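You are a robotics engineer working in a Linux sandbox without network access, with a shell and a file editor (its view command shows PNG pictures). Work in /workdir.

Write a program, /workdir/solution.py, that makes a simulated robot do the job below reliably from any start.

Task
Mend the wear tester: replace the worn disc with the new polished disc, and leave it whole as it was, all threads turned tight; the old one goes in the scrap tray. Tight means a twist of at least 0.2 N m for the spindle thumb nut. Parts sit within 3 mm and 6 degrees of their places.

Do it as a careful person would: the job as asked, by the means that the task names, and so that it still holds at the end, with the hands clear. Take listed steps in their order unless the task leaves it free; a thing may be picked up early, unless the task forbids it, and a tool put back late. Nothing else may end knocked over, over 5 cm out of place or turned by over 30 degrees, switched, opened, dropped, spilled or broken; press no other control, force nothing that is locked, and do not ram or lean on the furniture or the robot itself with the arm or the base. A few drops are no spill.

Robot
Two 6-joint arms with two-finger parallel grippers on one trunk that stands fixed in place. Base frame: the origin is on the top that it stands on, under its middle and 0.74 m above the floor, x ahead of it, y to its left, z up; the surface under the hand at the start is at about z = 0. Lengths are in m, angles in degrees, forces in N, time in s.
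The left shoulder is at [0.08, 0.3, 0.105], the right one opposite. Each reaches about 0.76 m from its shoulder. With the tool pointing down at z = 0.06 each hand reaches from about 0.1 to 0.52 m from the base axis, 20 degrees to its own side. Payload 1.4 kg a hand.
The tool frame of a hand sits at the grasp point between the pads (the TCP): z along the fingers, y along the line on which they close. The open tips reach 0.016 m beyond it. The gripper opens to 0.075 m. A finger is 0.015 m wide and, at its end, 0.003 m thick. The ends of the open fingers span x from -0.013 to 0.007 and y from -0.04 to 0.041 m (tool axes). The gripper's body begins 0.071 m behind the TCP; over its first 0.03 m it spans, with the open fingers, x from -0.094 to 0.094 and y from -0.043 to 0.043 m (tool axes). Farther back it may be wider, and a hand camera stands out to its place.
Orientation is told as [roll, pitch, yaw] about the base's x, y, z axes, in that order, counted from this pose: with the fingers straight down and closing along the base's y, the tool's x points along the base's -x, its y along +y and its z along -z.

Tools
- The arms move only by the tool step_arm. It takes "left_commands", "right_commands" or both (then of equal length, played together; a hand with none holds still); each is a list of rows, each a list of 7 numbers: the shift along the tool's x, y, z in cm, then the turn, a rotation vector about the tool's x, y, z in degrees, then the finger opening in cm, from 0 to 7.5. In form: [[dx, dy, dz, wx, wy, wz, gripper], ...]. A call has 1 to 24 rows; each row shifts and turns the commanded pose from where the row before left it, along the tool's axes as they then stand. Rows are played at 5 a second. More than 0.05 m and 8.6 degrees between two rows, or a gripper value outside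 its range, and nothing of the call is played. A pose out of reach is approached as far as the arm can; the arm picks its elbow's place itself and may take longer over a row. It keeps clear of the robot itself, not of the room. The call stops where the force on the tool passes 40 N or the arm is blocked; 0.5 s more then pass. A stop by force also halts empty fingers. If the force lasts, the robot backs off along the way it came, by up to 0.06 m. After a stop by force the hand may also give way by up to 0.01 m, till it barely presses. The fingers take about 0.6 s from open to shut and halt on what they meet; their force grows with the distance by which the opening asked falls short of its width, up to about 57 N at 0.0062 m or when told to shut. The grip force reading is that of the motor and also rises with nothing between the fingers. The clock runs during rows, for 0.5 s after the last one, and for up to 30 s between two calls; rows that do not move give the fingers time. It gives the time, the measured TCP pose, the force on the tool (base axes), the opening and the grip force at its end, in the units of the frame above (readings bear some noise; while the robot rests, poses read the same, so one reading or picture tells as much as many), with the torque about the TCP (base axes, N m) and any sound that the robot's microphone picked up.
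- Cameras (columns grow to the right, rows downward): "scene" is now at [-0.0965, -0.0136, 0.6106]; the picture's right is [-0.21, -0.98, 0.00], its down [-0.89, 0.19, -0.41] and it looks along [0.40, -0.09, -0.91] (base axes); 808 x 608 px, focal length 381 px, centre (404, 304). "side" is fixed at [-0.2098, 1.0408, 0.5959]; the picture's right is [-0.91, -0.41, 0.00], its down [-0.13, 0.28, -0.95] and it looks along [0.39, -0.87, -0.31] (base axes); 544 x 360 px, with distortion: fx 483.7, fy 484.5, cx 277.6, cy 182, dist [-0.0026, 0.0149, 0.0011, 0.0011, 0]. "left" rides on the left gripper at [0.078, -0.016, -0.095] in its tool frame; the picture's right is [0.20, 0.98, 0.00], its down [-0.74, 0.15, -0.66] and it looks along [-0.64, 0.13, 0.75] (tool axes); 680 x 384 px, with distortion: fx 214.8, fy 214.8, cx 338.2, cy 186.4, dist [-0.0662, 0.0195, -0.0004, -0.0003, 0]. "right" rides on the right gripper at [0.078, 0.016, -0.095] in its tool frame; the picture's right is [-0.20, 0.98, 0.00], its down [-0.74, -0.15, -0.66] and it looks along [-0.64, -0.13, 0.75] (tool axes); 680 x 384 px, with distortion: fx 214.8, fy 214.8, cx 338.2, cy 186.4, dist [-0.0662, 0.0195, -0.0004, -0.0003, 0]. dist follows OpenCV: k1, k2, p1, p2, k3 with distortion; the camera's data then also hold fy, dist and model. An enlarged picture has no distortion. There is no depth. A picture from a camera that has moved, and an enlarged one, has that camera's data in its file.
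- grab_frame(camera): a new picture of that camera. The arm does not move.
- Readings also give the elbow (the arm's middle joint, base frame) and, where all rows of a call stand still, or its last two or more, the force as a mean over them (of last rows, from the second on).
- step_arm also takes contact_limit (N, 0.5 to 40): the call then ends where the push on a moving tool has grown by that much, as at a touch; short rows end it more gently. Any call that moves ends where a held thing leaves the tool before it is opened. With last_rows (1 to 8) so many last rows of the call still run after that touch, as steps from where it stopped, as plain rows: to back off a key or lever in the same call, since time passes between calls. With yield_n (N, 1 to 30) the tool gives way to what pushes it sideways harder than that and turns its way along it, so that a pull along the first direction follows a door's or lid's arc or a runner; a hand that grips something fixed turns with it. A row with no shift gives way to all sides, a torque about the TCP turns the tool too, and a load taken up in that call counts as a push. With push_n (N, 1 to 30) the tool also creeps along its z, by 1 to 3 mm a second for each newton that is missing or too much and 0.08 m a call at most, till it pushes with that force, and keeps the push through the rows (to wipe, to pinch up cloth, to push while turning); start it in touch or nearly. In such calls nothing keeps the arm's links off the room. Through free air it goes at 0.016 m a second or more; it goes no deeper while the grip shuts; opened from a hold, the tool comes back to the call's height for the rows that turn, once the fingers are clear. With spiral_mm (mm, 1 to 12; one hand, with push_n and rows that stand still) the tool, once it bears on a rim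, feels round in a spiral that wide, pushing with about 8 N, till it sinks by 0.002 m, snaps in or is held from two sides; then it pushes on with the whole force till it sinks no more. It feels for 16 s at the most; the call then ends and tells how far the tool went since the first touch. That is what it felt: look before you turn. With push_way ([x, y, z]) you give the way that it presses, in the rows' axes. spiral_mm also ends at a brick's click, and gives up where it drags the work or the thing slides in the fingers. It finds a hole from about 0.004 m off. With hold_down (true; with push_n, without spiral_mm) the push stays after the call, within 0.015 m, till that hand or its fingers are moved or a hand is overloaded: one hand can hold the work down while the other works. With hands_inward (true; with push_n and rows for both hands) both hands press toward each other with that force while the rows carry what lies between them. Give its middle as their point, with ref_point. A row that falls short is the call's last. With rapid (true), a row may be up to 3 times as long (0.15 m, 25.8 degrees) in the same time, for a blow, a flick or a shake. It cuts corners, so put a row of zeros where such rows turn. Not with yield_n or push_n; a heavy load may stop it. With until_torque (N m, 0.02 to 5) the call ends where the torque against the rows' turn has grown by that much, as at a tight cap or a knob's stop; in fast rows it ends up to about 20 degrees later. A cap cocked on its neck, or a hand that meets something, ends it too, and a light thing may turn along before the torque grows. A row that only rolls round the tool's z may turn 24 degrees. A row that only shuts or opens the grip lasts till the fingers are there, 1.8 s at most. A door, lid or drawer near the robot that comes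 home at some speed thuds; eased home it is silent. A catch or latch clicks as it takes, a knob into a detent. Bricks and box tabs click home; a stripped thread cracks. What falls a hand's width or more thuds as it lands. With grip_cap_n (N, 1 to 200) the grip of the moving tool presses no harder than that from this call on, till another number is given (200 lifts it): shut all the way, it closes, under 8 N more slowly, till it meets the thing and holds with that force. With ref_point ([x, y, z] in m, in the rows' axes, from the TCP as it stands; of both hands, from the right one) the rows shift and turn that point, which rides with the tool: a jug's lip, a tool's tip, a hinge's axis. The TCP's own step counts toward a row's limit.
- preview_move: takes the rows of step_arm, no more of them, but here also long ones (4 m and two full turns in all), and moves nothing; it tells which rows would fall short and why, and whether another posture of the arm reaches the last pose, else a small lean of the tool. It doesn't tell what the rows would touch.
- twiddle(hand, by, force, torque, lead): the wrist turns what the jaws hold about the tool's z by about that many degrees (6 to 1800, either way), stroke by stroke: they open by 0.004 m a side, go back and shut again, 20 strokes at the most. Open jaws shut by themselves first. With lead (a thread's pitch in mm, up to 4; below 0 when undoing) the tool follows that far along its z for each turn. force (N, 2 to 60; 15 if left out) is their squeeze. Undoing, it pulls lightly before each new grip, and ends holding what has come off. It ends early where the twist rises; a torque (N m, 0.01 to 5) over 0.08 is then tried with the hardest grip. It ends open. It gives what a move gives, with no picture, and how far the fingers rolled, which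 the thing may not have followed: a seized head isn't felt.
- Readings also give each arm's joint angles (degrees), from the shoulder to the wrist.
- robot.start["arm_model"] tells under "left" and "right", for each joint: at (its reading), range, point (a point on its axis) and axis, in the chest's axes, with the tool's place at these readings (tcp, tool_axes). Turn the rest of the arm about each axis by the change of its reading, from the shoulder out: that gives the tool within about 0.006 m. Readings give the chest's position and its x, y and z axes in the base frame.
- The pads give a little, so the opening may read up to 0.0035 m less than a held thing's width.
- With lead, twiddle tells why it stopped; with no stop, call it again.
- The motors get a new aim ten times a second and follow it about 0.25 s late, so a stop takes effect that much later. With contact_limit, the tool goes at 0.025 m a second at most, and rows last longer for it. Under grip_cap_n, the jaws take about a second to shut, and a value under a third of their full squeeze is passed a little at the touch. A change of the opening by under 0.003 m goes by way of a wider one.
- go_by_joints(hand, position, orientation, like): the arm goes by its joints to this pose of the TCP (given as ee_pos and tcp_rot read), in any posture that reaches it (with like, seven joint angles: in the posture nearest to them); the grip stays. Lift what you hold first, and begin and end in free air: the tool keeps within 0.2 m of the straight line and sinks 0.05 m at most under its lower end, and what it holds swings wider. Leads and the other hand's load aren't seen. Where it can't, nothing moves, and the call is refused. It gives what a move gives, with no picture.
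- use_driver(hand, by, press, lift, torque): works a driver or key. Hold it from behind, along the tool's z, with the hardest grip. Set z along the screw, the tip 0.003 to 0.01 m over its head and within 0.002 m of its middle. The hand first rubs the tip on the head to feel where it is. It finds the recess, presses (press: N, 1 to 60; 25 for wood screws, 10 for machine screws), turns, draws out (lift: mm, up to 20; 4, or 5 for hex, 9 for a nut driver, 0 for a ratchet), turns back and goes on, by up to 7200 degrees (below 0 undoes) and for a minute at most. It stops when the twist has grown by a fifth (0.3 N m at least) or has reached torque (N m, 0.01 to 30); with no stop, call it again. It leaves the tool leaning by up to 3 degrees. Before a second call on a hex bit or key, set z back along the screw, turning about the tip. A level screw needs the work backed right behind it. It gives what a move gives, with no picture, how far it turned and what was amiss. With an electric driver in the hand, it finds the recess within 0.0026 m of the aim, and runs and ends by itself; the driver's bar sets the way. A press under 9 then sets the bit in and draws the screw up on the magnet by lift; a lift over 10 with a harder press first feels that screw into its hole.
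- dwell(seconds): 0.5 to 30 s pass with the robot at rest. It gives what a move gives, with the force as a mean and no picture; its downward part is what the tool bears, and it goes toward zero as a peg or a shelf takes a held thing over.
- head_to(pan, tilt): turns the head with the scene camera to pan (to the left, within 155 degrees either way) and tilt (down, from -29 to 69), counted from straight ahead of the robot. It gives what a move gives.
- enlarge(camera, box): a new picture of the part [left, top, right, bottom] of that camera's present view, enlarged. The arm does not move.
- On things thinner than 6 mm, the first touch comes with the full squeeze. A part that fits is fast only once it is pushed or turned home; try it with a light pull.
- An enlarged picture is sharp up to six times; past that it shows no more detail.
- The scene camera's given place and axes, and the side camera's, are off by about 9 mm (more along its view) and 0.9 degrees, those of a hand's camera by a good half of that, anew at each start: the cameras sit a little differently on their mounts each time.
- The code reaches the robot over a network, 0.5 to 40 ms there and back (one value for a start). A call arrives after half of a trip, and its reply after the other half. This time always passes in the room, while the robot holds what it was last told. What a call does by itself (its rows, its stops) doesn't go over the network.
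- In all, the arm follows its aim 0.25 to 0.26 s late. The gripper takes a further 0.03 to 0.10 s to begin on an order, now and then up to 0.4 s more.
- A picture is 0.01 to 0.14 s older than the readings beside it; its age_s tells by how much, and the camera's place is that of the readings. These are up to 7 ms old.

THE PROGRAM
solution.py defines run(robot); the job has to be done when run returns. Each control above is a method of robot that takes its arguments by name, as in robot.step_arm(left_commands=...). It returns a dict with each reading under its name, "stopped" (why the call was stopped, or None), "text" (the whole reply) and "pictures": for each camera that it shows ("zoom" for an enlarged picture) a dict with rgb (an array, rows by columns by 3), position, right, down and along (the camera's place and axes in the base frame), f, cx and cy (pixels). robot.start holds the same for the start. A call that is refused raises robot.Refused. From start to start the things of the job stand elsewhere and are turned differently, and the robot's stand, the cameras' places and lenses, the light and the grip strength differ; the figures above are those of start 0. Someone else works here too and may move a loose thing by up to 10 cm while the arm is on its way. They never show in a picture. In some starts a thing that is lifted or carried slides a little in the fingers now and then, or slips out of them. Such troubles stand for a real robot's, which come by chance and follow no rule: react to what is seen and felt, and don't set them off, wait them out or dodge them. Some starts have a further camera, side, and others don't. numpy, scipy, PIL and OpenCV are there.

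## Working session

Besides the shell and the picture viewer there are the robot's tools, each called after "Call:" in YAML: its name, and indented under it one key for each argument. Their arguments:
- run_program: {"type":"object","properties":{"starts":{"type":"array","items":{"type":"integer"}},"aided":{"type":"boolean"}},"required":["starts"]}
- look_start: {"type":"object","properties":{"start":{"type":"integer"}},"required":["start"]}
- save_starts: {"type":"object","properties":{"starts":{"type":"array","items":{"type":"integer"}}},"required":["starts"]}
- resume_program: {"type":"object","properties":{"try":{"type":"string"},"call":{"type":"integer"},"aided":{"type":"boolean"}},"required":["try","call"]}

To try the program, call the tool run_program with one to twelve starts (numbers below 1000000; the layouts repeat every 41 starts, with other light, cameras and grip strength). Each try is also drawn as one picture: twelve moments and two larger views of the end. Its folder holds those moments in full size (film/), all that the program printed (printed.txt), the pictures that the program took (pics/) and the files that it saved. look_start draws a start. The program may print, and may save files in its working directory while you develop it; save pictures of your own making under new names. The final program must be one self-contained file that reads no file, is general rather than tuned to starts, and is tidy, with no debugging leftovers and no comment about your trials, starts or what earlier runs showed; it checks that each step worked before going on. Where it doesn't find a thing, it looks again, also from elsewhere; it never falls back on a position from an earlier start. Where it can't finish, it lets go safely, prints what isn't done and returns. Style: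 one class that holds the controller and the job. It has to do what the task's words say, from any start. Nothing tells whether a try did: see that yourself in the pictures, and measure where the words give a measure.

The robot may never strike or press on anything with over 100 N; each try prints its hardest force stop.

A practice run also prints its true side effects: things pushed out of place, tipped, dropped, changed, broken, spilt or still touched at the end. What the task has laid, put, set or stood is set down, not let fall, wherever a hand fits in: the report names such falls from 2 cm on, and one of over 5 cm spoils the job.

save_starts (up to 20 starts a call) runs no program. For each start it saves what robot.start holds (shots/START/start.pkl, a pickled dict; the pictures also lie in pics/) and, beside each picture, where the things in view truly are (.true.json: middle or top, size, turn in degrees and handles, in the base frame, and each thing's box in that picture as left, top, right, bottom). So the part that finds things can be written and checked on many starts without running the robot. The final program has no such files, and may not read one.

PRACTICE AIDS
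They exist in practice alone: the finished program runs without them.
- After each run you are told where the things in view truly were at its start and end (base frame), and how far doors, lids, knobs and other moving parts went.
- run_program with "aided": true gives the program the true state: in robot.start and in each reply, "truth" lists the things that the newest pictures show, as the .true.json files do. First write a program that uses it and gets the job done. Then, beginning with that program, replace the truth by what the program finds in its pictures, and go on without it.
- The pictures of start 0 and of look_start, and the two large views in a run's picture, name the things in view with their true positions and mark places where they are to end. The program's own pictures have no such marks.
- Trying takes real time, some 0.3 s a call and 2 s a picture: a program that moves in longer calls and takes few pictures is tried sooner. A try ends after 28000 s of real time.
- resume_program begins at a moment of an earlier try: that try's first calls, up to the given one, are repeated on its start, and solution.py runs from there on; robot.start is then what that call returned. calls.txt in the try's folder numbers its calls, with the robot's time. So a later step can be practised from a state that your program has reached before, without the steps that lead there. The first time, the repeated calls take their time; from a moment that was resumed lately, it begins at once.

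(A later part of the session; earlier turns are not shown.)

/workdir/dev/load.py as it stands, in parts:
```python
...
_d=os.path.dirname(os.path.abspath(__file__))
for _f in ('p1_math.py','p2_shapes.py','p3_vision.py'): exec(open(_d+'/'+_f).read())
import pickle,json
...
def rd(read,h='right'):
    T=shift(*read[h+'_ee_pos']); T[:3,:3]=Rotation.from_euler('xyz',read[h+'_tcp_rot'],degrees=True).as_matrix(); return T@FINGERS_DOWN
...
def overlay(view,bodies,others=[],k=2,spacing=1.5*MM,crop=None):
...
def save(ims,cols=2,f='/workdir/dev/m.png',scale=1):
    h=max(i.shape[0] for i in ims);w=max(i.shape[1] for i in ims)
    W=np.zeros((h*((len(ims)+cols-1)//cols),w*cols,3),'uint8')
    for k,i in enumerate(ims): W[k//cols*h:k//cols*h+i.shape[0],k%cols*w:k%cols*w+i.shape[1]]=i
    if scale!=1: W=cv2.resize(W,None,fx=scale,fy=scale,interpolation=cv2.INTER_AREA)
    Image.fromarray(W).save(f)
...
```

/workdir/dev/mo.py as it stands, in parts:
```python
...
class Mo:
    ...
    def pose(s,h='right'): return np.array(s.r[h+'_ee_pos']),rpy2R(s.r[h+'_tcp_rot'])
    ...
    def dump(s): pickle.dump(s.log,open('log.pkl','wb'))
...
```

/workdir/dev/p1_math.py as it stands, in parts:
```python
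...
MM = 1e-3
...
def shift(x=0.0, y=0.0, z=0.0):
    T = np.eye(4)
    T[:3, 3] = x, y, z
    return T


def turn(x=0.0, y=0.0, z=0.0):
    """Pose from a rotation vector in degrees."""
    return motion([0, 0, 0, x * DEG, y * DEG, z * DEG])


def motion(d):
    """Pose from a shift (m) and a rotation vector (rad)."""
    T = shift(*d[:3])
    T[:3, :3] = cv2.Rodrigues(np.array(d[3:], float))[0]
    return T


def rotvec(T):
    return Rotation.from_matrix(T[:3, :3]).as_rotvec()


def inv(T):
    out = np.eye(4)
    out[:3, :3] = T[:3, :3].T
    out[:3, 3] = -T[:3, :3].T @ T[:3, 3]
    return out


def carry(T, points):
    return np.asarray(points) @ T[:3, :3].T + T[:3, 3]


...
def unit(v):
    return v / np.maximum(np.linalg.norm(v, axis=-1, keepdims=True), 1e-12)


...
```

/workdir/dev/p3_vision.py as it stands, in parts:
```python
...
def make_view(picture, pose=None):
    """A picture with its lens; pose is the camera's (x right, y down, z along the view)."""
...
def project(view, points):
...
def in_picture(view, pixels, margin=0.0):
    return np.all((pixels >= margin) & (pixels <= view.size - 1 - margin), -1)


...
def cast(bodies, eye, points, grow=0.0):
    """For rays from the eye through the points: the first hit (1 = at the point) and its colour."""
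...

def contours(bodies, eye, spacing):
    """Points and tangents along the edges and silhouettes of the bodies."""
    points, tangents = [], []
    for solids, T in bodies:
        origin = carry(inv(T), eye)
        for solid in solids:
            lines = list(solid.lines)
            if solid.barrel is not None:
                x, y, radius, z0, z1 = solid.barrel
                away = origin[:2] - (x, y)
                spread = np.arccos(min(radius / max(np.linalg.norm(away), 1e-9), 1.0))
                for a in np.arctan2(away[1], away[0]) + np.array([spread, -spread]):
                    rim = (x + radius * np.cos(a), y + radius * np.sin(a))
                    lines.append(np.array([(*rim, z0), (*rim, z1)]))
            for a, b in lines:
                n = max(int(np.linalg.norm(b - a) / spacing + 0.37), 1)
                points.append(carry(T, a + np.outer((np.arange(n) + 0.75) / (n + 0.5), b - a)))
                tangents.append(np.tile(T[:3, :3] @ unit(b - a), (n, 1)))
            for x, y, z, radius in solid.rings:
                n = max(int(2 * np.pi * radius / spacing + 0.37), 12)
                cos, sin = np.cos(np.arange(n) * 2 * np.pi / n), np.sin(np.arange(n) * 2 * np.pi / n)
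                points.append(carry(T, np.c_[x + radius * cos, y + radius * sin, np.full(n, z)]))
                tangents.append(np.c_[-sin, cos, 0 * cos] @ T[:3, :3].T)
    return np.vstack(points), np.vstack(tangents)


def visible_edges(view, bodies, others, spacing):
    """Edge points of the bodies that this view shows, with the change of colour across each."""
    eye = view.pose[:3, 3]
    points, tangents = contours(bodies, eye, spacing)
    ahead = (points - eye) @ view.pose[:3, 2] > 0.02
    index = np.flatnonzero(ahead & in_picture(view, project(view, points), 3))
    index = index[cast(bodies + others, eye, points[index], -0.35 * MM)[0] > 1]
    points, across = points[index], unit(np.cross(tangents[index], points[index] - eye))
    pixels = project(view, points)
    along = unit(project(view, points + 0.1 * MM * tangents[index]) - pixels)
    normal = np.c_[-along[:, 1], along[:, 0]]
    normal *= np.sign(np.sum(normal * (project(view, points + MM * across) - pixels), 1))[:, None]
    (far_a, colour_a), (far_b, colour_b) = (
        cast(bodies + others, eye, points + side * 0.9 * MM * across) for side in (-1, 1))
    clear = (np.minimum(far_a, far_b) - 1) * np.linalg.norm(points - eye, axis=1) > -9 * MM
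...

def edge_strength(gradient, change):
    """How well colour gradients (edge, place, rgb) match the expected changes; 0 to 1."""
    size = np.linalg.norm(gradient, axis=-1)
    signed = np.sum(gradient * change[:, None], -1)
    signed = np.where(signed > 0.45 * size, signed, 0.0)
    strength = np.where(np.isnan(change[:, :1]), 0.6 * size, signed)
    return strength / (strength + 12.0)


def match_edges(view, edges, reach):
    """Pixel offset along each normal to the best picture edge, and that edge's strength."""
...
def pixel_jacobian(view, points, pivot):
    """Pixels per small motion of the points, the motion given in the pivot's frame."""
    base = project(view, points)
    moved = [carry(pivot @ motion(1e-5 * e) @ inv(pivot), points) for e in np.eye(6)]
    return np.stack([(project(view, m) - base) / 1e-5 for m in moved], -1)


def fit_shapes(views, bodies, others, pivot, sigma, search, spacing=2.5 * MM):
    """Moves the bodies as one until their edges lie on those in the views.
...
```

View /workdir/dev/m.png

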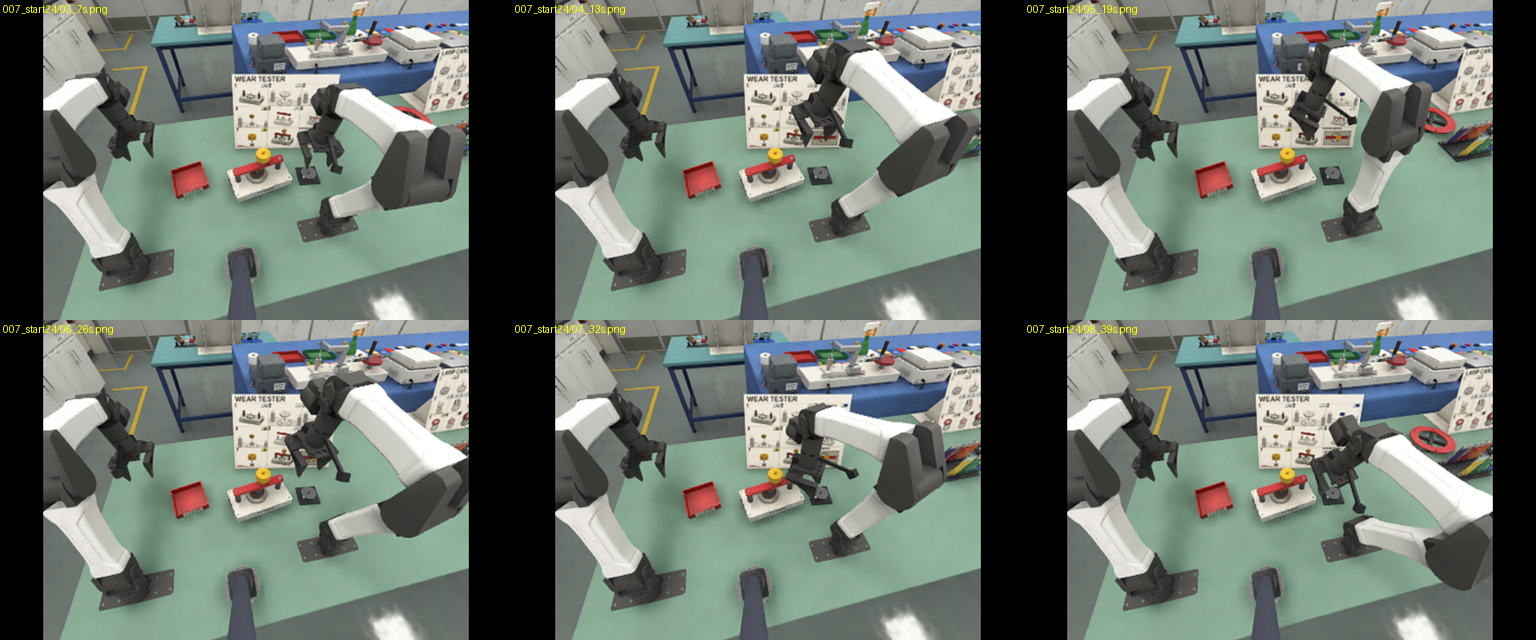

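```bash
cd /workdir/dev; python3 - <<'E'
s=open('p3_vision.py').read()
a=s.index('def contours'); b=s.index('def edge_strength')
s=s[:a]+'''def contours(bodies, eye, spacing):
    """Points and tangents along the bodies' edges and silhouettes, and each point's solid."""
    points, tangents, owners = [], [], []
    for solids, T in bodies:
        origin = carry(inv(T), eye)
        for solid in solids:
            lines, curves = list(solid.lines), []
            if solid.barrel is not None:
                x, y, radius, z0, z1 = solid.barrel
                away = origin[:2] - (x, y)
                spread = np.arccos(min(radius / max(np.linalg.norm(away), 1e-9), 1.0))
                for a in np.arctan2(away[1], away[0]) + np.array([spread, -spread]):
                    rim = (x + radius * np.cos(a), y + radius * np.sin(a))
                    lines.append(np.array([(*rim, z0), (*rim, z1)]))
            for a, b in lines:
                n = max(int(np.linalg.norm(b - a) / spacing + 0.37), 1)
                curves.append((a + np.outer((np.arange(n) + 0.75) / (n + 0.5), b - a), np.tile(unit(b - a), (n, 1))))
            for x, y, z, radius in solid.rings:
                n = max(int(2 * np.pi * radius / spacing + 0.37), 12)
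                cos, sin = np.cos(np.arange(n) * 2 * np.pi / n), np.sin(np.arange(n) * 2 * np.pi / n)
                curves.append((np.c_[x + radius * cos, y + radius * sin, np.full(n, z)], np.c_[-sin, cos, 0 * cos]))
            for curve, tangent in curves:
                for side in (1, -1) if solid.wire else (1,):
                    outward = unit(np.cross(side * tangent, curve - origin))
                    points.append(carry(T, curve + solid.wire * outward))
                    tangents.append(side * tangent @ T[:3, :3].T)
                    owners += [solid] * len(curve)
    return np.vstack(points), np.vstack(tangents), owners


def visible_edges(view, bodies, others, spacing):
    """Edge points of the bodies that this view shows, with the change of colour across each."""
    eye, scene = view.pose[:3, 3], bodies + others
    points, tangents, owners = contours(bodies, eye, spacing)
    ahead = (points - eye) @ view.pose[:3, 2] > 0.02
    index = np.flatnonzero(ahead & in_picture(view, project(view, points), 3))
    wire = np.array([owners[i].wire for i in index])
    clearance = (cast(scene, eye, points[index], -0.35 * MM)[0] - 1) * np.linalg.norm(points[index] - eye, axis=1)
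    index = index[clearance > -2 * wire]
    points, across = points[index], unit(np.cross(tangents[index], points[index] - eye))
    pixels = project(view, points)
    along = unit(project(view, points + 0.1 * MM * tangents[index]) - pixels)
    normal = np.c_[-along[:, 1], along[:, 0]]
    normal *= np.sign(np.sum(normal * (project(view, points + MM * across) - pixels), 1))[:, None]
    (far_a, colour_a), (far_b, colour_b) = (cast(scene, eye, points + side * 0.8 * MM * across) for side in (-1, 1))
    far_a, far_b = ((far - 1) * np.linalg.norm(points - eye, axis=1) for far in (far_a, far_b))
    keep = np.minimum(far_a, far_b) > -9 * MM
    for k, i in enumerate(index):
        if owners[i].wire:
            colour_a[k] = owners[i].colour
        elif owners[i].planes is None:
            colour_a[k] = np.nan
        elif owners[i].outline_only:
            keep[k] &= np.ptp(np.nan_to_num(unit(np.array([colour_a[k], colour_b[k]]))), axis=0).max() > 1e-6
    change = colour_b - colour_a
    keep &= ~(np.linalg.norm(change, axis=1) < 12)
    return NS(index=index[keep], points=points[keep], pixels=pixels[keep], normal=normal[keep],
              along=along[keep], change=unit(change[keep]))


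'''+s[b:]
open('p3_vision.py','w').write(s)
E
cat > p2_shapes.py <<'E'

# ---------------------------------------------------------------- shapes (given in mm)

GREEN, WHITE, RED = (135, 170, 145), (230, 226, 216), (200, 38, 46)
YELLOW, BLUE, BRASS = (232, 190, 35), (32, 52, 140), (175, 135, 50)
DARK, BROWN, STRIPE, METAL = (62, 62, 66), (135, 100, 80), (25, 95, 70), (np.nan,) * 3


def solid(corners, colour, lines=(), rings=(), barrel=None, wire=0.0, outline_only=False):
    """A convex body and those of its edges that are looked for. With no corners it is a mere
    mark, or a wire of the given radius."""
    corners = np.array(corners, float).reshape(-1, 3) * MM
    planes = np.unique(ConvexHull(corners).equations.round(7), axis=0) if len(corners) else None
    return NS(corners=corners, planes=planes, colour=np.array(colour, float), wire=wire * MM,
              outline_only=outline_only, lines=[np.array(line, float) * MM for line in lines],
              rings=[np.array(ring, float) * MM for ring in rings],
              barrel=None if barrel is None else np.array(barrel, float) * MM)


def cylinder(radius, z0, z1, colour, x=0.0, edges='top foot side', outline_only=False):
    angles = np.arange(32) * np.pi / 16
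    corners = [(x + radius * np.cos(a), radius * np.sin(a), z) for a in angles for z in (z0, z1)]
    rings = [(x, 0, z, radius) for name, z in (('foot', z0), ('top', z1)) if name in edges]
    return solid(corners, colour, rings=rings, barrel=(x, 0, radius, z0, z1) if 'side' in edges else None,
                 outline_only=outline_only)


def block(x0, x1, y0, y1, z0, z1, colour, corner=0.0, bevel=0.0, edges=True):
    """An upright box whose upright edges are cut by corner and whose level ones by bevel."""
    levels = [(z0, bevel), (z0 + bevel, 0), (z1 - bevel, 0), (z1, bevel)] if bevel else [(z0, 0), (z1, 0)]
    lines = []
    for z, inset in levels:
        lines += [[(x0 + corner, y, z), (x1 - corner, y, z)] for y in (y0 + inset, y1 - inset)]
        lines += [[(x, y0 + corner, z), (x, y1 - corner, z)] for x in (x0 + inset, x1 - inset)]
    return solid(lines, colour, lines if edges else (), outline_only=bevel > 0)

E
cat > ba.py <<'E'
from load import *
def bundle(obs,G,free,build,iters=6,reaches=(6,5,4,3,2.5,2),prior=3.,spacing=2.5*MM):
    """obs: NS(views, W, others, pivot, sigma, ctx); build(G,ob)->bodies"""
    G=dict(G); G0=dict(G); n=len(free)
    for it in range(iters):
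        H=np.eye(n)/prior**2; g=np.array([(G0[k]-G[k])/prior**2 for k in free]); tot=[0,0]; cache={}
        def B(key,Gv,ob):
            ck=(key,getattr(ob,'ctx',None))
            if ck not in cache: cache[ck]=build(Gv,ob)
            return [(cache[ck],ob.W)]
        for ob in obs:
            b=B(None,G,ob)
            r=fit_shapes(ob.views,b,ob.others,ob.pivot,ob.sigma,ob.search if it<2 else 0.0)
            ob.W=r.motion@ob.W; ob.share=r.share; b=B(None,G,ob)
            if r.share<0.3: continue
            rows=[];offs=[];ws=[]
            for v in ob.views:
                e=visible_edges(v,b,ob.others,spacing)
                if len(e.points)<10: continue
                sc=max(v.f[0]/np.median(np.linalg.norm(e.points-v.pose[:3,3],axis=1))*.55*MM,1)
                reach=reaches[min(it,len(reaches)-1)]*sc
                o,s=match_edges(v,e,reach)
                J=np.einsum('ni,nij->nj',e.normal,pixel_jacobian(v,e.points,ob.pivot)); JG=np.zeros((len(o),n)); N=len(contours(b,v.pose[:3,3],spacing)[0])
                for j,k in enumerate(free):
                    P=contours(B(k,{**G,k:G[k]+1e-3},ob),v.pose[:3,3],spacing)[0]
                    if len(P)==N: JG[:,j]=np.sum(e.normal*(project(v,P[e.index])-e.pixels),1)/1e-3
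                rows.append(np.c_[J,JG]);offs.append(o);ws.append(s/(1+(o/(0.35*reach))**2))
                tot[0]+=((s>0)&(abs(o)<1)).sum();tot[1]+=len(o)
            if not rows: continue
            A=np.vstack(rows);o=np.concatenate(offs);w=np.concatenate(ws)
            M=A.T@(w[:,None]*A);v_=A.T@(w*o);M[:6,:6]+=np.diag(1/np.square(ob.sigma));K=M[6:,:6]@np.linalg.inv(M[:6,:6])
            H+=M[6:,6:]-K@M[:6,6:];g+=v_[6:]-K@v_[:6]
        d=np.linalg.solve(H,g)
        for k,x in zip(free,d): G[k]+=x
        print(it,'inl %.3f'%(tot[0]/tot[1]),'step %.2f'%abs(d).max(),flush=True)
    print({k:round(float(G[k]),2) for k in free}); print('sd',dict(zip(free,np.round(np.sqrt(np.diag(np.linalg.inv(H))),2).tolist())))
    return G
TABLE=[block(-2000,2000,-2000,2000,-20,0,GREEN,edges=False)]
def fingers(gap):
    out=[]
    for s in(-1,1):
        V=lambda L:[(x,s*(gap*500+y),z) for x,y,z in L]
        out+=[solid(V([(6,-3,20),(6,5,20),(-12,-3,20),(-12,5,20),(6,-3,-8),(6,11,-8),(-30,-3,-8),(-30,11,-8)]),DARK),
              solid(V([(6,-3,-8),(6,11,-8),(-30,-3,-8),(-30,11,-8),(5,30,-45),(5,30,-65),(5,-3,-65),(-70,-3,-65),(-70,30,-65)]),DARK)]
    return out+[block(-90,5,-45,45,-100,-56,DARK,edges=False)]
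def pairs(run,tag,h='right'):
    out=[]
    for l in pickle.load(open(f'/workdir/runs/{run}/log.pkl','rb')):
        if l['tag']!=tag: continue
        if l['cam']==h and out and l['box'] and out[-1][0]['cam']==h and out[-1][0]['read']['time_s']==l['read']['time_s']: out[-1].append(l)
        else: out.append([l])
    return out
E
cat > t2.py <<'E'
from ba import *
G=dict(x0=-100,x1=120,y0=-67,y1=57,zt=44,ch=2.5,pr=10,ring=40,rz=45,rw=1.6,bz=105,bush=9,cz=123,bx0=-86,bx1=102,by=14,wr=24,dr=29,war=14,nr=13,pS=-72,pL=88,sz=38,sw=.8,sy=-67.2,nz=86,w0=136,w1=160,d0=58,d1=66)
def tester(G,ob=None):
    g=NS(**G)
    return [block(g.x0,g.x1,g.y0,g.y1,0,g.zt,WHITE,4,g.ch),cylinder(g.pr,g.zt,93,DARK,g.pS,'foot side'),cylinder(g.pr,g.zt,93,DARK,g.pL,'foot side'),
     solid([],DARK,rings=[(0,0,g.rz,g.ring)],wire=g.rw),solid([],STRIPE,[[(-60,g.sy,g.sz),(80,g.sy,g.sz)]],wire=g.sw),
     cylinder(20,g.zt,58,METAL,edges=''),cylinder(g.dr,g.d0,g.d1,BROWN,outline_only=True),cylinder(g.war,66,74,BLUE,outline_only=True),cylinder(g.nr,74,g.nz,BRASS,edges='side'),
     block(g.bx0,g.bx1,-g.by,g.by,93,g.bz,RED,7),cylinder(g.bush,g.bz,117,BRASS,23,'foot side'),cylinder(11.5,g.cz,136,DARK,23,''),cylinder(g.wr,g.w0,g.w1,YELLOW,23),cylinder(5,66,123,METAL,23,'')]+TABLE
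if __name__=='__main__':
  obs=[]
  for run in ('007_start9','007_start36','007_start24'):
    for ls in pairs(run,'tester'):
        l=ls[0]; t=l['T']['worn disc']; W=shift(*t['centre'][:2])@turn(z=t['yaw']); H=rd(l['read'])
        if l['cam']=='scene': obs.append(NS(views=[make_view(l['pic'])],W=W,others=[],pivot=W,sigma=[.015]*3+[.02]*3,search=.025))
        elif run!='007_start24' or len(obs)%3==0: obs.append(NS(views=[make_view(x['pic']) for x in ls],W=W,others=[(fingers(.075),H)],pivot=H,sigma=[.008]*3+[.06]*3,search=.025))
  G=bundle(obs,G,'x0 x1 y0 y1 zt ch pr ring rz rw bz bush by wr dr war nr pS pL sz sw sy bx0 bx1 w0 d0 d1'.split(),tester,8,(6,6,5,4,3,2.5,2))
  print([round(o.share,2) for o in obs]); pickle.dump(G,open('G.pkl','wb'))
  save([overlay(o.views[-1],[(tester(G),o.W)],o.others,k=1) for o in (obs[0],obs[2],obs[7],obs[12])])
E
time python3 t2.py
```

```text
0 inl 0.624 step 1.74
1 inl 0.806 step 1.50
2 inl 0.855 step 0.59
3 inl 0.860 step 0.24
4 inl 0.863 step 0.14
5 inl 0.864 step 0.13
6 inl 0.867 step 0.12
7 inl 0.869 step 0.06
{'x0': -101.69, 'x1': 122.3, 'y0': -67.49, 'y1': 58.08, 'zt': 43.51, 'ch': 4.4, 'pr': 10.89, 'ring': 38.92, 'rz': 44.68, 'rw': 1.91, 'bz': 104.36, 'bush': 10.81, 'by': 14.03, 'wr': 24.1, 'dr': 29.09, 'war': 14.15, 'nr': 13.51, 'pS': -72.94, 'pL': 89.21, 'sz': 34.17, 'sw': 1.06, 'sy': -67.21, 'bx0': -86.99, 'bx1': 103.06, 'w0': 136.34, 'd0': 56.91, 'd1': 64.61}
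sd {'x0': 0.06, 'x1': 0.07, 'y0': 0.05, 'y1': 0.06, 'zt': 0.07, 'ch': 0.08, 'pr': 0.02, 'ring': 0.02, 'rz': 0.05, 'rw': 0.01, 'bz': 0.03, 'bush': 0.05, 'by': 0.02, 'wr': 0.02, 'dr': 0.03, 'war': 0.04, 'nr': 0.06, 'pS': 0.04, 'pL': 0.05, 'sz': 0.08, 'sw': 0.02, 'sy': 0.06, 'bx0': 0.07, 'bx1': 0.08, 'w0': 0.03, 'd0': 0.09, 'd1': 0.08}
[np.float64(0.82), np.float64(0.91), np.float64(0.87), np.float64(0.78), np.float64(0.81), np.float64(0.79), np.float64(0.93), np.float64(0.91), np.float64(0.91), np.float64(0.93), np.float64(0.94), np.float64(0.91), np.float64(0.89), np.float64(0.83), np.float64(0.89), np.float64(0.83), np.float64(0.95), np.float64(0.79), np.float64(0.76), np.float64(0.87), np.float64(0.87), np.float64(0.84), np.float64(0.87), np.float64(0.89), np.float64(0.87), np.float64(0.87), np.float64(0.88), np.float64(0.86)]
real	2m13.012s
user	2m27.191s
sys	0m0.392s
```

View /workdir/dev/m.png

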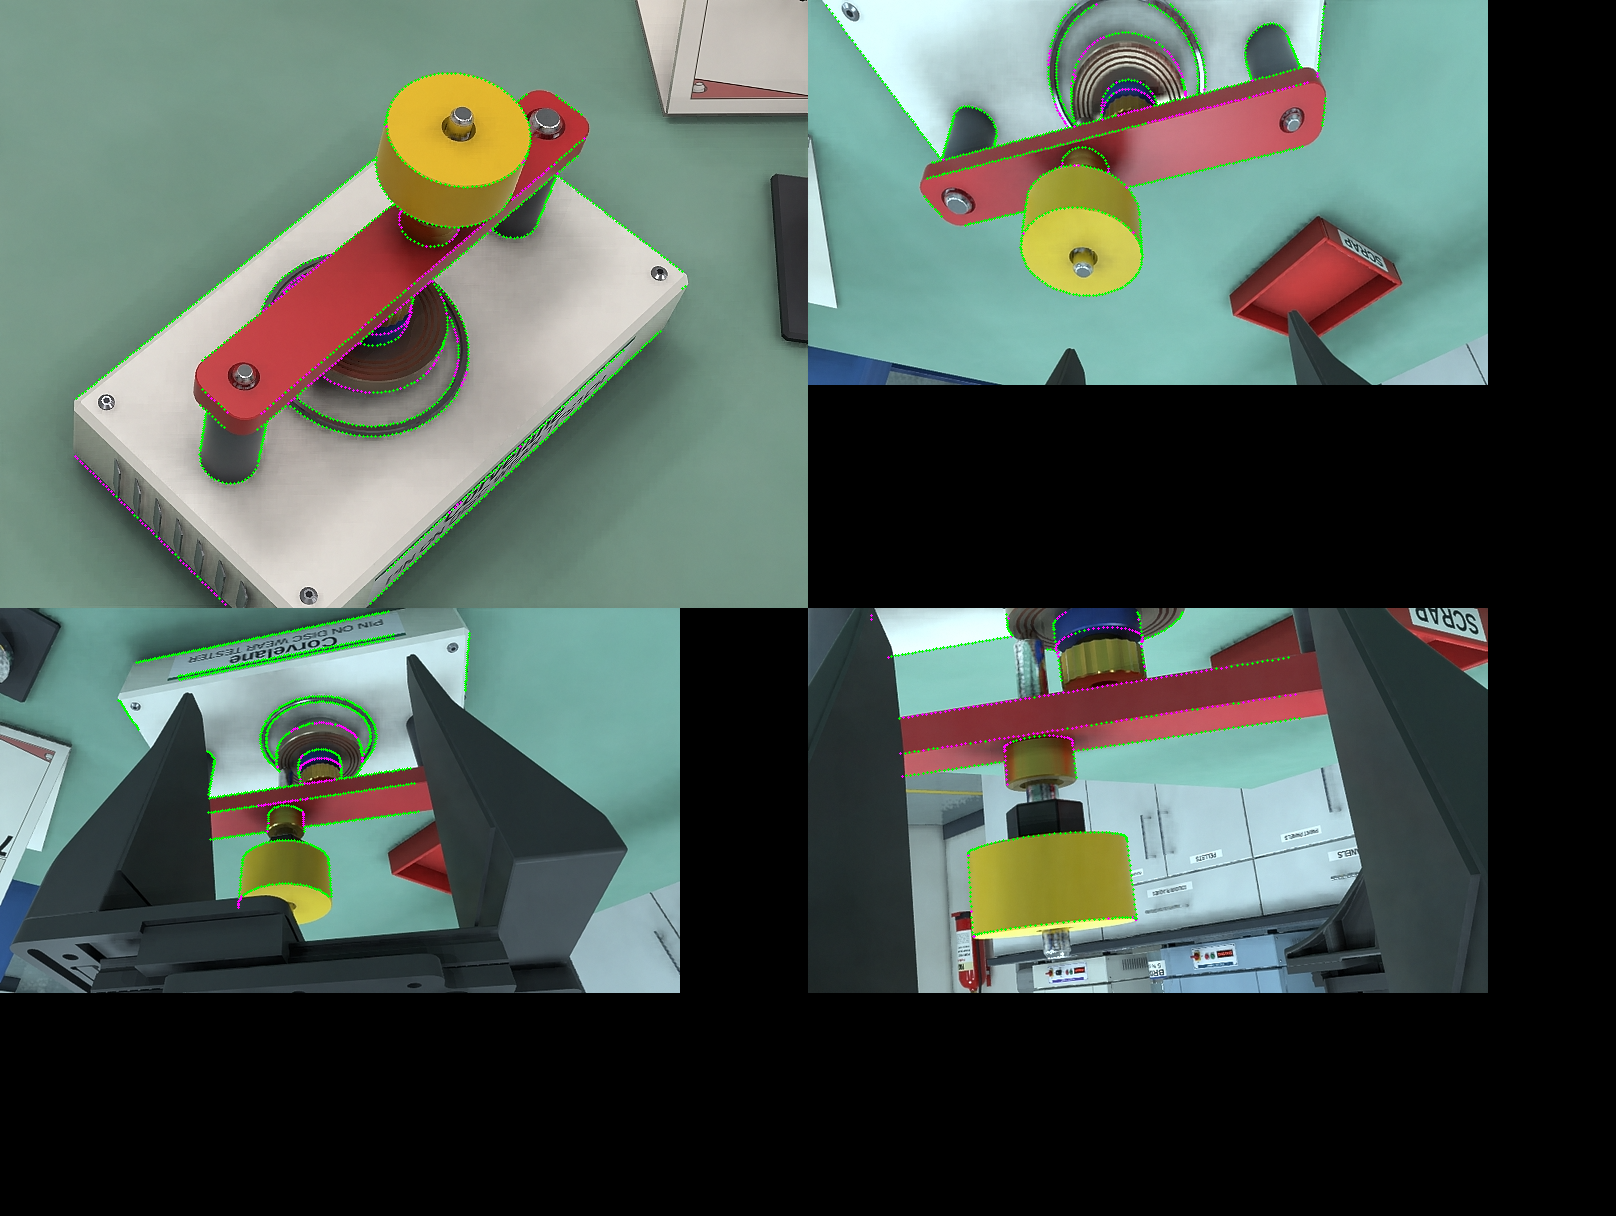

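```bash
cd /workdir/dev; cat > t3.py <<'E'
from ba import *
G=dict(x0=-100,x1=120,y0=-67,y1=57,zt=44,z0=0,ch=3,pr=10.8,ring=38.5,rz=45,rw=1.9,bz=104.7,bush=10.7,cz=123,bx0=-86,bx1=102,by=14,wr=24,dr=29,war=14,nr=13.3,pS=-72,pL=88,sz=35,sw=1,sy=-67,nz=86,w0=136,w1=160,d0=58,d1=66,b0=93,fy0=-66,fy1=56,fx0=-99,fx1=119)
def tester(G,ob=None):
    g=NS(**G)
    return [block(g.x0,g.x1,g.y0,g.y1,g.z0,g.zt,WHITE,4,g.ch),cylinder(g.pr,g.zt,93,DARK,g.pS,'foot side'),cylinder(g.pr,g.zt,93,DARK,g.pL,'foot side'),
     solid([],DARK,rings=[(0,0,g.rz,g.ring)],wire=g.rw),solid([],STRIPE,[[(-60,g.sy,g.sz),(80,g.sy,g.sz)]],wire=g.sw),
     cylinder(20,g.zt,58,METAL,edges=''),cylinder(g.dr,g.d0,g.d1,BROWN,outline_only=True),cylinder(g.war,66,74,BLUE,edges='foot side'),cylinder(g.nr,74,g.nz,BRASS,edges='side'),
     block(g.bx0,g.bx1,-g.by,g.by,g.b0,g.bz,RED,7),cylinder(g.bush,g.bz,117,BRASS,23,'foot side'),cylinder(11.5,g.cz,136,DARK,23,''),cylinder(g.wr,g.w0,g.w1,YELLOW,23),cylinder(5,66,123,METAL,23,'')]+TABLE
if __name__=='__main__':
  obs=[]
  for run in ('007_start9','007_start36','007_start24'):
    for ls in pairs(run,'tester'):
        l=ls[0]; t=l['T']['worn disc']; W=shift(*t['centre'][:2])@turn(z=t['yaw']); H=rd(l['read'])
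        if l['cam']=='scene': obs.append(NS(views=[make_view(l['pic'])],W=W,others=[],pivot=W,sigma=[.015]*3+[.02]*3,search=.025,W0=W,run=run,l=l))
        elif run!='007_start24' or len(obs)%3==0: obs.append(NS(views=[make_view(x['pic']) for x in ls],W=W,W0=W,run=run,l=l,others=[(fingers(.075),H)],pivot=H,sigma=[.008]*3+[.06]*3,search=.025))
  G=bundle(obs,G,'x0 x1 y0 y1 zt z0 ch pr ring rz rw bz bush nr sz sw sy b0 d0'.split(),tester,7,(5,4,3,2.5,2))
  print([round(float(o.share),2) for o in obs]); pickle.dump(G,open('G.pkl','wb'))
  for o in obs:
    if not o.others: continue
    cam=o.W0@inv(o.W)@o.views[0].pose   # true camera pose
    H=o.pivot; Ht=cam@inv(o.views[0].pose)@H
    rs=[fit_shapes([v],[(tester(G),o.W)],o.others,H,o.sigma,0) for v in o.views[:2]]
    print(o.run,np.round(o.l['read']['right_joint angles']),'dp world',np.round((Ht-H)[:3,3]*1e3,1),'rot world',np.round(rotvec(Ht@inv(H))/DEG,1),'tool',np.round(rotvec(inv(H)@Ht)/DEG,1),'wide-zoom',np.round((rs[0].d-rs[1].d)*[1e3,1e3,1e3,57,57,57],1))
E
time python3 t3.py
```

```text
0 inl 0.822 step 4.08
1 inl 0.884 step 0.19
2 inl 0.884 step 0.20
3 inl 0.884 step 0.15
4 inl 0.881 step 0.24
5 inl 0.881 step 0.28
6 inl 0.881 step 0.49
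{'x0': -99.43, 'x1': 119.37, 'y0': -67.09, 'y1': 56.31, 'zt': 44.01, 'z0': 5.52, 'ch': 1.19, 'pr': 10.71, 'ring': 38.51, 'rz': 45.89, 'rw': 1.89, 'bz': 104.77, 'bush': 10.73, 'nr': 13.37, 'sz': 35.6, 'sw': 0.96, 'sy': -66.7, 'b0': 93.56, 'd0': 58.3}
sd {'x0': 0.05, 'x1': 0.05, 'y0': 0.05, 'y1': 0.05, 'zt': 0.06, 'z0': 0.1, 'ch': 0.06, 'pr': 0.02, 'ring': 0.02, 'rz': 0.04, 'rw': 0.01, 'bz': 0.03, 'bush': 0.05, 'nr': 0.06, 'sz': 0.08, 'sw': 0.02, 'sy': 0.05, 'b0': 0.03, 'd0': 0.08}
[0.81, 0.92, 0.9, 0.81, 0.85, 0.76, 0.95, 0.92, 0.92, 0.96, 0.95, 0.93, 0.92, 0.74, 0.88, 0.85, 0.84, 0.81, 0.77, 0.91, 0.9, 0.87, 0.89, 0.89, 0.89, 0.88, 0.88, 0.86]
007_start9 [ 46. -17.   0.  94.  83.  90.  -0.] dp world [-11.8  -1.4  11.6] rot world [ 1.8 -1.1  1. ] tool [-0.8 -2.1 -0.8] wide-zoom [-0.4 -0.2  0.4 -0.   0.1 -0. ]
007_start9 [46. -2.  0. 85. 77. 90.  0.] dp world [-13.   -0.4  11.5] rot world [ 1.7 -1.2  1.2] tool [-0.8 -2.1 -1. ] wide-zoom [-0.3 -0.2  0.3 -0.1  0.1  0. ]
007_start9 [46.  9.  0. 75. 82. 90.  0.] dp world [-11.5   0.3  11.3] rot world [ 1.7 -1.   1.1] tool [-0.8 -1.9 -0.9] wide-zoom [-0.2 -0.3  0.3 -0.1  0.1 -0. ]
007_start9 [ 44.   2.   0.  80.  85.  74. -51.] dp world [-3.5 -3.4 12.1] rot world [ 1.6 -1.7  0.8] tool [ 1.4 -1.5 -1.4] wide-zoom [-0.  -0.1  0.5 -0.  -0.1  0. ]
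007_start9 [ 48.   2.   0.  80.  86. 106.  51.] dp world [-15.7   8.1  11. ] rot world [ 1.9 -0.6  0.9] tool [-2.1 -0.5 -0.1] wide-zoom [-0.3 -0.1  0.3 -0.   0.  -0. ]
007_start9 [ 46. -26.   0. 102.  84.  90.   0.] dp world [-12.7  -1.   11.8] rot world [ 1.9 -1.2  1.2] tool [-0.8 -2.2 -0.9] wide-zoom [-1.1  0.   0.7  0.   0.2  0. ]
007_start9 [ 46. -13.   0. 110.  83.  90.   0.] dp world [-9.5  1.1 10.9] rot world [ 2.1 -1.2  0.7] tool [-0.6 -2.4 -0.7] wide-zoom [-1.3  0.  -0.1 -0.   0.4  0.1]
007_start9 [ 46. -30.   0. 123.  62.  90.   0.] dp world [-12.3  -2.7  11.2] rot world [ 1.8 -1.4  1. ] tool [-0.6 -2.3 -0.8] wide-zoom [-0.1 -0.   0.1  0.  -0.  -0. ]
007_start9 [ 54. -13.   0. 113.  80.  90. -32.] dp world [-5.6 -0.3 11. ] rot world [ 2.  -0.9  0.5] tool [ 0.7 -2.  -0.5] wide-zoom [-0.  -0.   0.2  0.1 -0.1 -0. ]
007_start9 [ 39. -13.   0. 112.  80.  90.  32.] dp world [-10.    4.4  11.8] rot world [ 2.2 -1.5  0.8] tool [-2.1 -1.8 -0.8] wide-zoom [ 0.2  0.7  0.1  0.2 -0.   0.2]
007_start9 [ 46. -42.   0. 130.  62.  90.   0.] dp world [-13.1  -3.5  10.9] rot world [ 1.8 -1.6  1. ] tool [-0.6 -2.3 -0.8] wide-zoom [-0.  -0.2  0.1 -0.  -0.  -0. ]
007_start9 [ 46. -42.   0. 134.  60.  90.   1.] dp world [-12.9  -3.5  10.7] rot world [ 1.8 -1.5  1.1] tool [-0.7 -2.3 -0.9] wide-zoom [-0.1 -0.2 -0.  -0.   0.  -0.1]
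007_start36 [ 39. -16.   0.  92.  85.  86.  -4.] dp world [4.3 8.8 4.9] rot world [ 0.  -4.3  0.8] tool [ 2.5 -3.1 -1.8] wide-zoom [-0.1  0.1  0.1  0.1  0.  -0. ]
007_start36 [41. -0.  0. 82. 80. 87. -2.] dp world [4.2 8.8 5.5] rot world [-0.1 -4.1  0.8] tool [ 2.5 -2.9 -1.8] wide-zoom [-0.1 -0.   0.1  0.  -0.   0. ]
007_start36 [41. 10.  0. 72. 84. 87. -2.] dp world [ 4.9 10.   4.4] rot world [-0.1 -4.   1. ] tool [ 2.5 -2.8 -1.8] wide-zoom [ 0.1  0.1 -0.   0.  -0.   0. ]
007_start36 [ 39.   4.   0.  77.  88.  72. -53.] dp world [ 0.4 13.3  5.1] rot world [ 0.3 -4.4  1. ] tool [ 3.7  0.  -2.5] wide-zoom [ 0.2  0.1 -0.2  0.1 -0.1 -0. ]
007_start36 [ 43.   3.   0.  78.  87. 103.  47.] dp world [3.9 4.9 5.1] rot world [-0.4 -3.5  1.1] tool [-0.3 -3.5 -1.2] wide-zoom [ 0.   0.  -0.  -0.  -0.  -0.1]
007_start36 [ 39. -24.   0.  98.  86.  87.  -4.] dp world [4.3 8.9 5.1] rot world [ 0.1 -4.3  0.9] tool [ 2.5 -3.2 -1.9] wide-zoom [-0.3  0.5  0.2  0.2 -0.   0. ]
007_start36 [ 41. -12.   0. 108.  85.  88.  -4.] dp world [ 4.8  8.1 -1.5] rot world [ 0.6 -4.4  1.5] tool [ 2.6 -3.5 -1.6] wide-zoom [-1.3 -0.4  0.  -0.1  0.4 -0. ]
007_start36 [ 40. -28.   0. 121.  63.  86.  -4.] dp world [4.1 8.2 6. ] rot world [ 0.1 -4.4  0.7] tool [ 2.4 -3.2 -2. ] wide-zoom [-0.   0.1  0.1  0.  -0.   0.1]
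007_start36 [ 48. -12.   0. 111.  82.  88. -36.] dp world [ 1.8 13.4 -0.1] rot world [ 1.2 -3.9  1.5] tool [ 3.7 -1.5 -1.6] wide-zoom [ 0.2 -0.2 -0.1 -0.1 -0.  -0.1]
007_start36 [ 34. -11.   0. 110.  82.  88.  29.] dp world [ 6.   3.1 -1.8] rot world [-0. -4.  2.] tool [ 0.4 -3.9 -2. ] wide-zoom [ 0.1  0.2 -0.1  0.   0.   0.1]
007_start36 [ 38. -40.   0. 128.  64.  86.  -4.] dp world [4.6 6.8 7.2] rot world [ 0.1 -4.5  0.4] tool [ 2.4 -3.3 -1.9] wide-zoom [-0.  -0.2  0.  -0.1 -0.  -0. ]
007_start36 [ 38. -41.   0. 133.  61.  86.  -4.] dp world [4.7 6.9 6.9] rot world [ 0.1 -4.4  0.4] tool [ 2.4 -3.3 -1.8] wide-zoom [ 0.  -0.3 -0.2 -0.1  0.  -0. ]
007_start24 [10. -6.  0. 90. 88. 86. -3.] dp world [-10.   -0.6   3.9] rot world [ 0.6 -1.6 -1.1] tool [-0.1 -1.7  1. ] wide-zoom [ 0.1 -0.2 -0.2 -0.  -0.  -0. ]
real	2m19.556s
user	2m15.841s
sys	0m0.496s
```

```bash
cd /workdir/dev; cat > t4.py <<'E'
from ba import *
from geo import S
def mount(h):
    s=1 if h=='right' else -1
    T=shift(.078,.016*s,-.095); T[:3,:3]=Rotation.from_matrix(np.array([[-.2048*s,.9788,0],[-.7394,-.1543*s,-.6554],[-.6414,-.1346*s,.7553]]).T).as_matrix(); return T
G=dict(ax=3,az=16,bx=3,by=2.2,bz=15.5,cx=-6,cz=15,dx=3,dy=7.3,dz=-10,ex=2,ey=25,ez=-47,fx=2,fy=25,fz=-59,px=-52,pz=-44,rx=3,rz=-61)
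def build(G,ob):
    g=NS(**G); out=[]
    for s in(-1,1):
        V=lambda L:[(x,s*(ob.ctx*500+y),z) for x,y,z in L]
        A,B,C,D,E,F,P=(g.ax,0,g.az),(g.bx,g.by,g.bz),(g.cx,0,g.cz),(g.dx,g.dy,g.dz),(g.ex,g.ey,g.ez),(g.fx,g.fy,g.fz),(g.px,0,g.pz)
        M=tuple(np.array(C)+(np.array(P)-C)*0.42)
        out+=[solid(V([A,B,C,D,M,(g.dx,0,g.dz)]),DARK,[V([B,D]),V([A,C]),V([C,M])]),solid(V([D,M,(g.dx,0,g.dz),E,F,P,(g.fx,0,g.fz),(g.px,0,g.fz)]),DARK,[V([D,E]),V([E,F]),V([M,P])])]
    out+=[solid([(x,y,z) for x in(-40,g.rx) for y in(-ob.ctx*500-25,-ob.ctx*500+35) for z in(g.rz,g.rz-7)],DARK),block(-90,0,-45,45,-100,-68,DARK,edges=False)]
    return out+[block(-2000,2000,-2000,2000,300,320,(160,170,160),edges=False),block(-400,-380,-2000,2000,-2000,300,(160,170,160),edges=False)]
if __name__=='__main__':
  obs=[]
  for run in ('006_start8','007_start9','007_start36','007_start24'):
    for l in pickle.load(open(f'/workdir/runs/{run}/log.pkl','rb')):
        if l['tag']=='g' and l['box'] and l['read']['right_finger_gap']>.028 and l['box'][0]==190:
            obs.append(NS(views=[make_view(l['pic'],mount('right'))],W=np.eye(4),others=[],pivot=np.eye(4),sigma=[.004]*3+[.006]*3,search=.01,ctx=l['read']['right_finger_gap']))
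  st=[]
  for s in S:
    d=pickle.load(open(f'/workdir/shots/{s}/start.pkl','rb'))
    for h in('right','left'): st.append(NS(views=[make_view(d['pictures'][h],mount(h))],W=np.eye(4),others=[],pivot=np.eye(4),sigma=[.004]*3+[.006]*3,search=.01,ctx=.075,h=h))
  for o in obs+st[:12]: 
      pass
  G=bundle(obs+st[:10],G,list(G),build,8,(10,8,6,5,4,3,2),prior=2,spacing=1.5*MM); pickle.dump(G,open('GF.pkl','wb'))
  print([round(float(o.share),2) for o in obs])
  D=[]
  for o in obs+st:
      r=fit_shapes(o.views,[(build(G,o),np.eye(4))],[],np.eye(4),[.004]*3+[.01]*3,.01,1.5*MM); D.append(np.r_[r.d*[1e3,1e3,1e3,57.3,57.3,57.3],r.share])
  D=np.array(D); print(np.round(D[:len(obs)],2)); D=D[len(obs):]
  for k in(0,1): print(np.round(D[k::2].mean(0),2),np.round(D[k::2].std(0),2),D[k::2,-1].min())
  save([overlay(o.views[-1],[(build(G,o),o.W)],o.others,k=1) for o in (obs[0],obs[3],st[0],st[1])])
E
time python3 t4.py
```

```text
0 inl 0.644 step 3.40
1 inl 0.862 step 1.20
2 inl 0.890 step 0.55
3 inl 0.899 step 0.33
4 inl 0.907 step 0.29
5 inl 0.913 step 0.29
6 inl 0.914 step 0.33
7 inl 0.918 step 0.20
{'ax': 2.88, 'az': 17.87, 'bx': 3.1, 'by': 2.44, 'bz': 15.54, 'cx': -11.1, 'cz': 16.98, 'dx': 4.98, 'dy': 6.34, 'dz': -13.04, 'ex': 6.69, 'ey': 19.96, 'ez': -49.42, 'fx': 0.66, 'fy': 26.02, 'fz': -57.16, 'px': -52.04, 'pz': -43.97, 'rx': 3.0, 'rz': -61.0}
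sd {'ax': 2.0, 'az': 0.7, 'bx': 0.67, 'by': 0.31, 'bz': 1.98, 'cx': 0.67, 'cz': 0.7, 'dx': 0.65, 'dy': 0.11, 'dz': 0.7, 'ex': 0.68, 'ey': 0.23, 'ez': 0.7, 'fx': 1.18, 'fy': 1.09, 'fz': 1.43, 'px': 1.23, 'pz': 1.7, 'rx': 2.0, 'rz': 2.0}
[0.93, 0.82, 0.95, 0.97, 0.96, 0.95, 0.93, 0.96]
[[-5.68  3.32  4.67  0.42  0.37 -0.11  0.9 ]
 [-5.58  3.59  4.82  0.66 -0.02  0.47  0.83]
 [-2.73 -0.39  8.57  0.23  0.13 -0.13  0.95]
 [-1.2   0.33  6.72  0.66 -0.59  1.07  0.93]
 [10.27  1.13 -3.65 -0.12  0.65 -0.59  0.94]
 [10.44  1.63 -3.33  0.56  0.05  1.01  0.93]
 [-1.5  -2.86  0.24  0.1  -0.3  -0.27  0.93]
 [-0.14 -2.08 -1.17  0.66 -1.    1.22  0.93]]
[ 3.37 -0.35 -1.71  0.29  0.22 -0.35  0.94] [4.33 2.54 4.83 0.3  0.26 0.21 0.03] 0.8796296296296297
[ 4.78 -0.42 -2.76 -0.3   0.35  0.26  0.94] [4.36 3.25 4.6  0.33 0.24 0.23 0.02] 0.8837209302325582
real	0m17.757s
user	0m15.789s
sys	0m1.137s
```

View /workdir/dev/m.png

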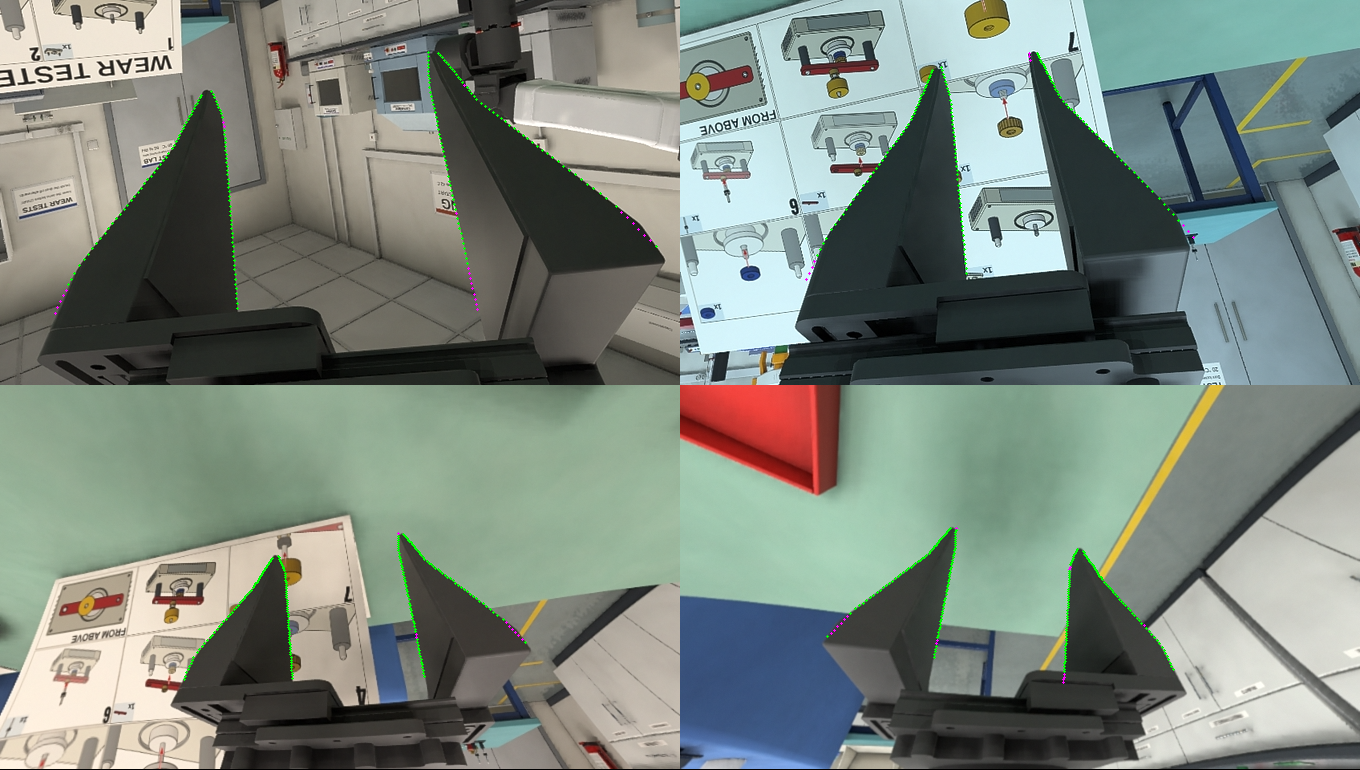

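```bash
cd /workdir/dev; cat > t5.py <<'E'
from t4 import *
from scipy.optimize import least_squares
G=pickle.load(open('GF.pkl','rb'))
names='bx by bz dx dy dz ex ey ez ax az cx cz px pz'.split()
def lines(G,gap):
    g=NS(**G); out=[]
    for s in(-1,1):
        V=lambda L:np.array([(x,s*(gap*500+y),z) for x,y,z in L])*MM
        A,B,C,D,E,P=(g.ax,0,g.az),(g.bx,g.by,g.bz),(g.cx,0,g.cz),(g.dx,g.dy,g.dz),(g.ex,g.ey,g.ez),(g.px,0,g.pz)
        out+=[V([B,D]),V([D,E]),V([A,C]),V([C,P]),V([A,B])]
    return out
RANGE=[(.1,.8),(.15,.85),(.25,.75),(.08,.75),(.5,.5)]*2
data=[]
runs=('006_start8','007_start9','007_start36','007_start24')
for k,run in enumerate(runs):
    for l in pickle.load(open(f'/workdir/runs/{run}/log.pkl','rb')):
        gap=l['read']['right_finger_gap']
        if l['tag']=='g' and l['box'] and gap>.02 and l['box'][0]==190:
            v=make_view(l['pic'],mount('right')); ob=NS(ctx=gap)
            r=fit_shapes([v],[(build(G,ob),np.eye(4))],[],np.eye(4),[.004]*3+[.006]*3,.01,1.5*MM)
            for j,(L,(s0,s1)) in enumerate(zip(lines(G,gap),RANGE)):
                if j%5==4: continue
                if gap<.04 and j in (7,8): continue
                P=carry(r.motion,L[0]+np.outer(np.linspace(s0,s1,[20,25,6,25][j%5]),L[1]-L[0])); px=project(v,P); al=unit(px[-1]-px[0]); n=np.array([-al[1],al[0]])
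                e=NS(pixels=px,normal=np.tile(n,(len(px),1)),along=np.tile(al,(len(px),1)),change=np.full((len(px),3),np.nan))
                o,s=match_edges(v,e,3); data.append((k,v,gap,j,(px+o[:,None]*n)[s>0.3]))
x0=np.array([G[n] for n in names])
def res(x):
    g={**G,**dict(zip(names,x))}; r=list((x[:len(names)]-x0)/8); d=x[len(names):].reshape(-1,6)
    r+=list((d/[8,8,8,.35,.35,.35]).ravel())
    for k,v,gap,j,pts in data:
        a,b=project(v,carry(motion(d[k]*[MM,MM,MM,DEG,DEG,DEG]),lines(g,gap)[j])); al=unit(b-a)
        r+=list((pts-a)@[-al[1],al[0]]/.5)
    return np.array(r)
o=least_squares(res,np.r_[x0,np.zeros(24)],loss='cauchy')
G.update(zip(names,o.x)); print({n:round(float(G[n]),2) for n in names}); print(np.round(o.x[len(names):].reshape(-1,6),2)); print(np.percentile(abs(o.fun)*.5,[50,90,99]))
pickle.dump(G,open('GF2.pkl','wb'))
E
python3 t5.py
```

```text
{'bx': 2.85, 'by': 3.16, 'bz': 15.66, 'dx': 3.17, 'dy': 7.59, 'dz': -10.12, 'ex': 3.22, 'ey': 23.54, 'ez': -48.14, 'ax': 2.89, 'az': 17.47, 'cx': -9.75, 'cz': 17.28, 'px': -53.43, 'pz': -42.98}
[[-6.45  3.34  4.77  0.22  0.28  0.35]
 [-3.39 -0.41  8.72 -0.05 -0.11  0.34]
 [ 9.75  1.14 -3.72 -0.45  0.12 -0.14]
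 [-2.21 -2.91  0.37 -0.25 -0.44  0.29]]
[0.20733334 0.95840993 2.87894612]
```

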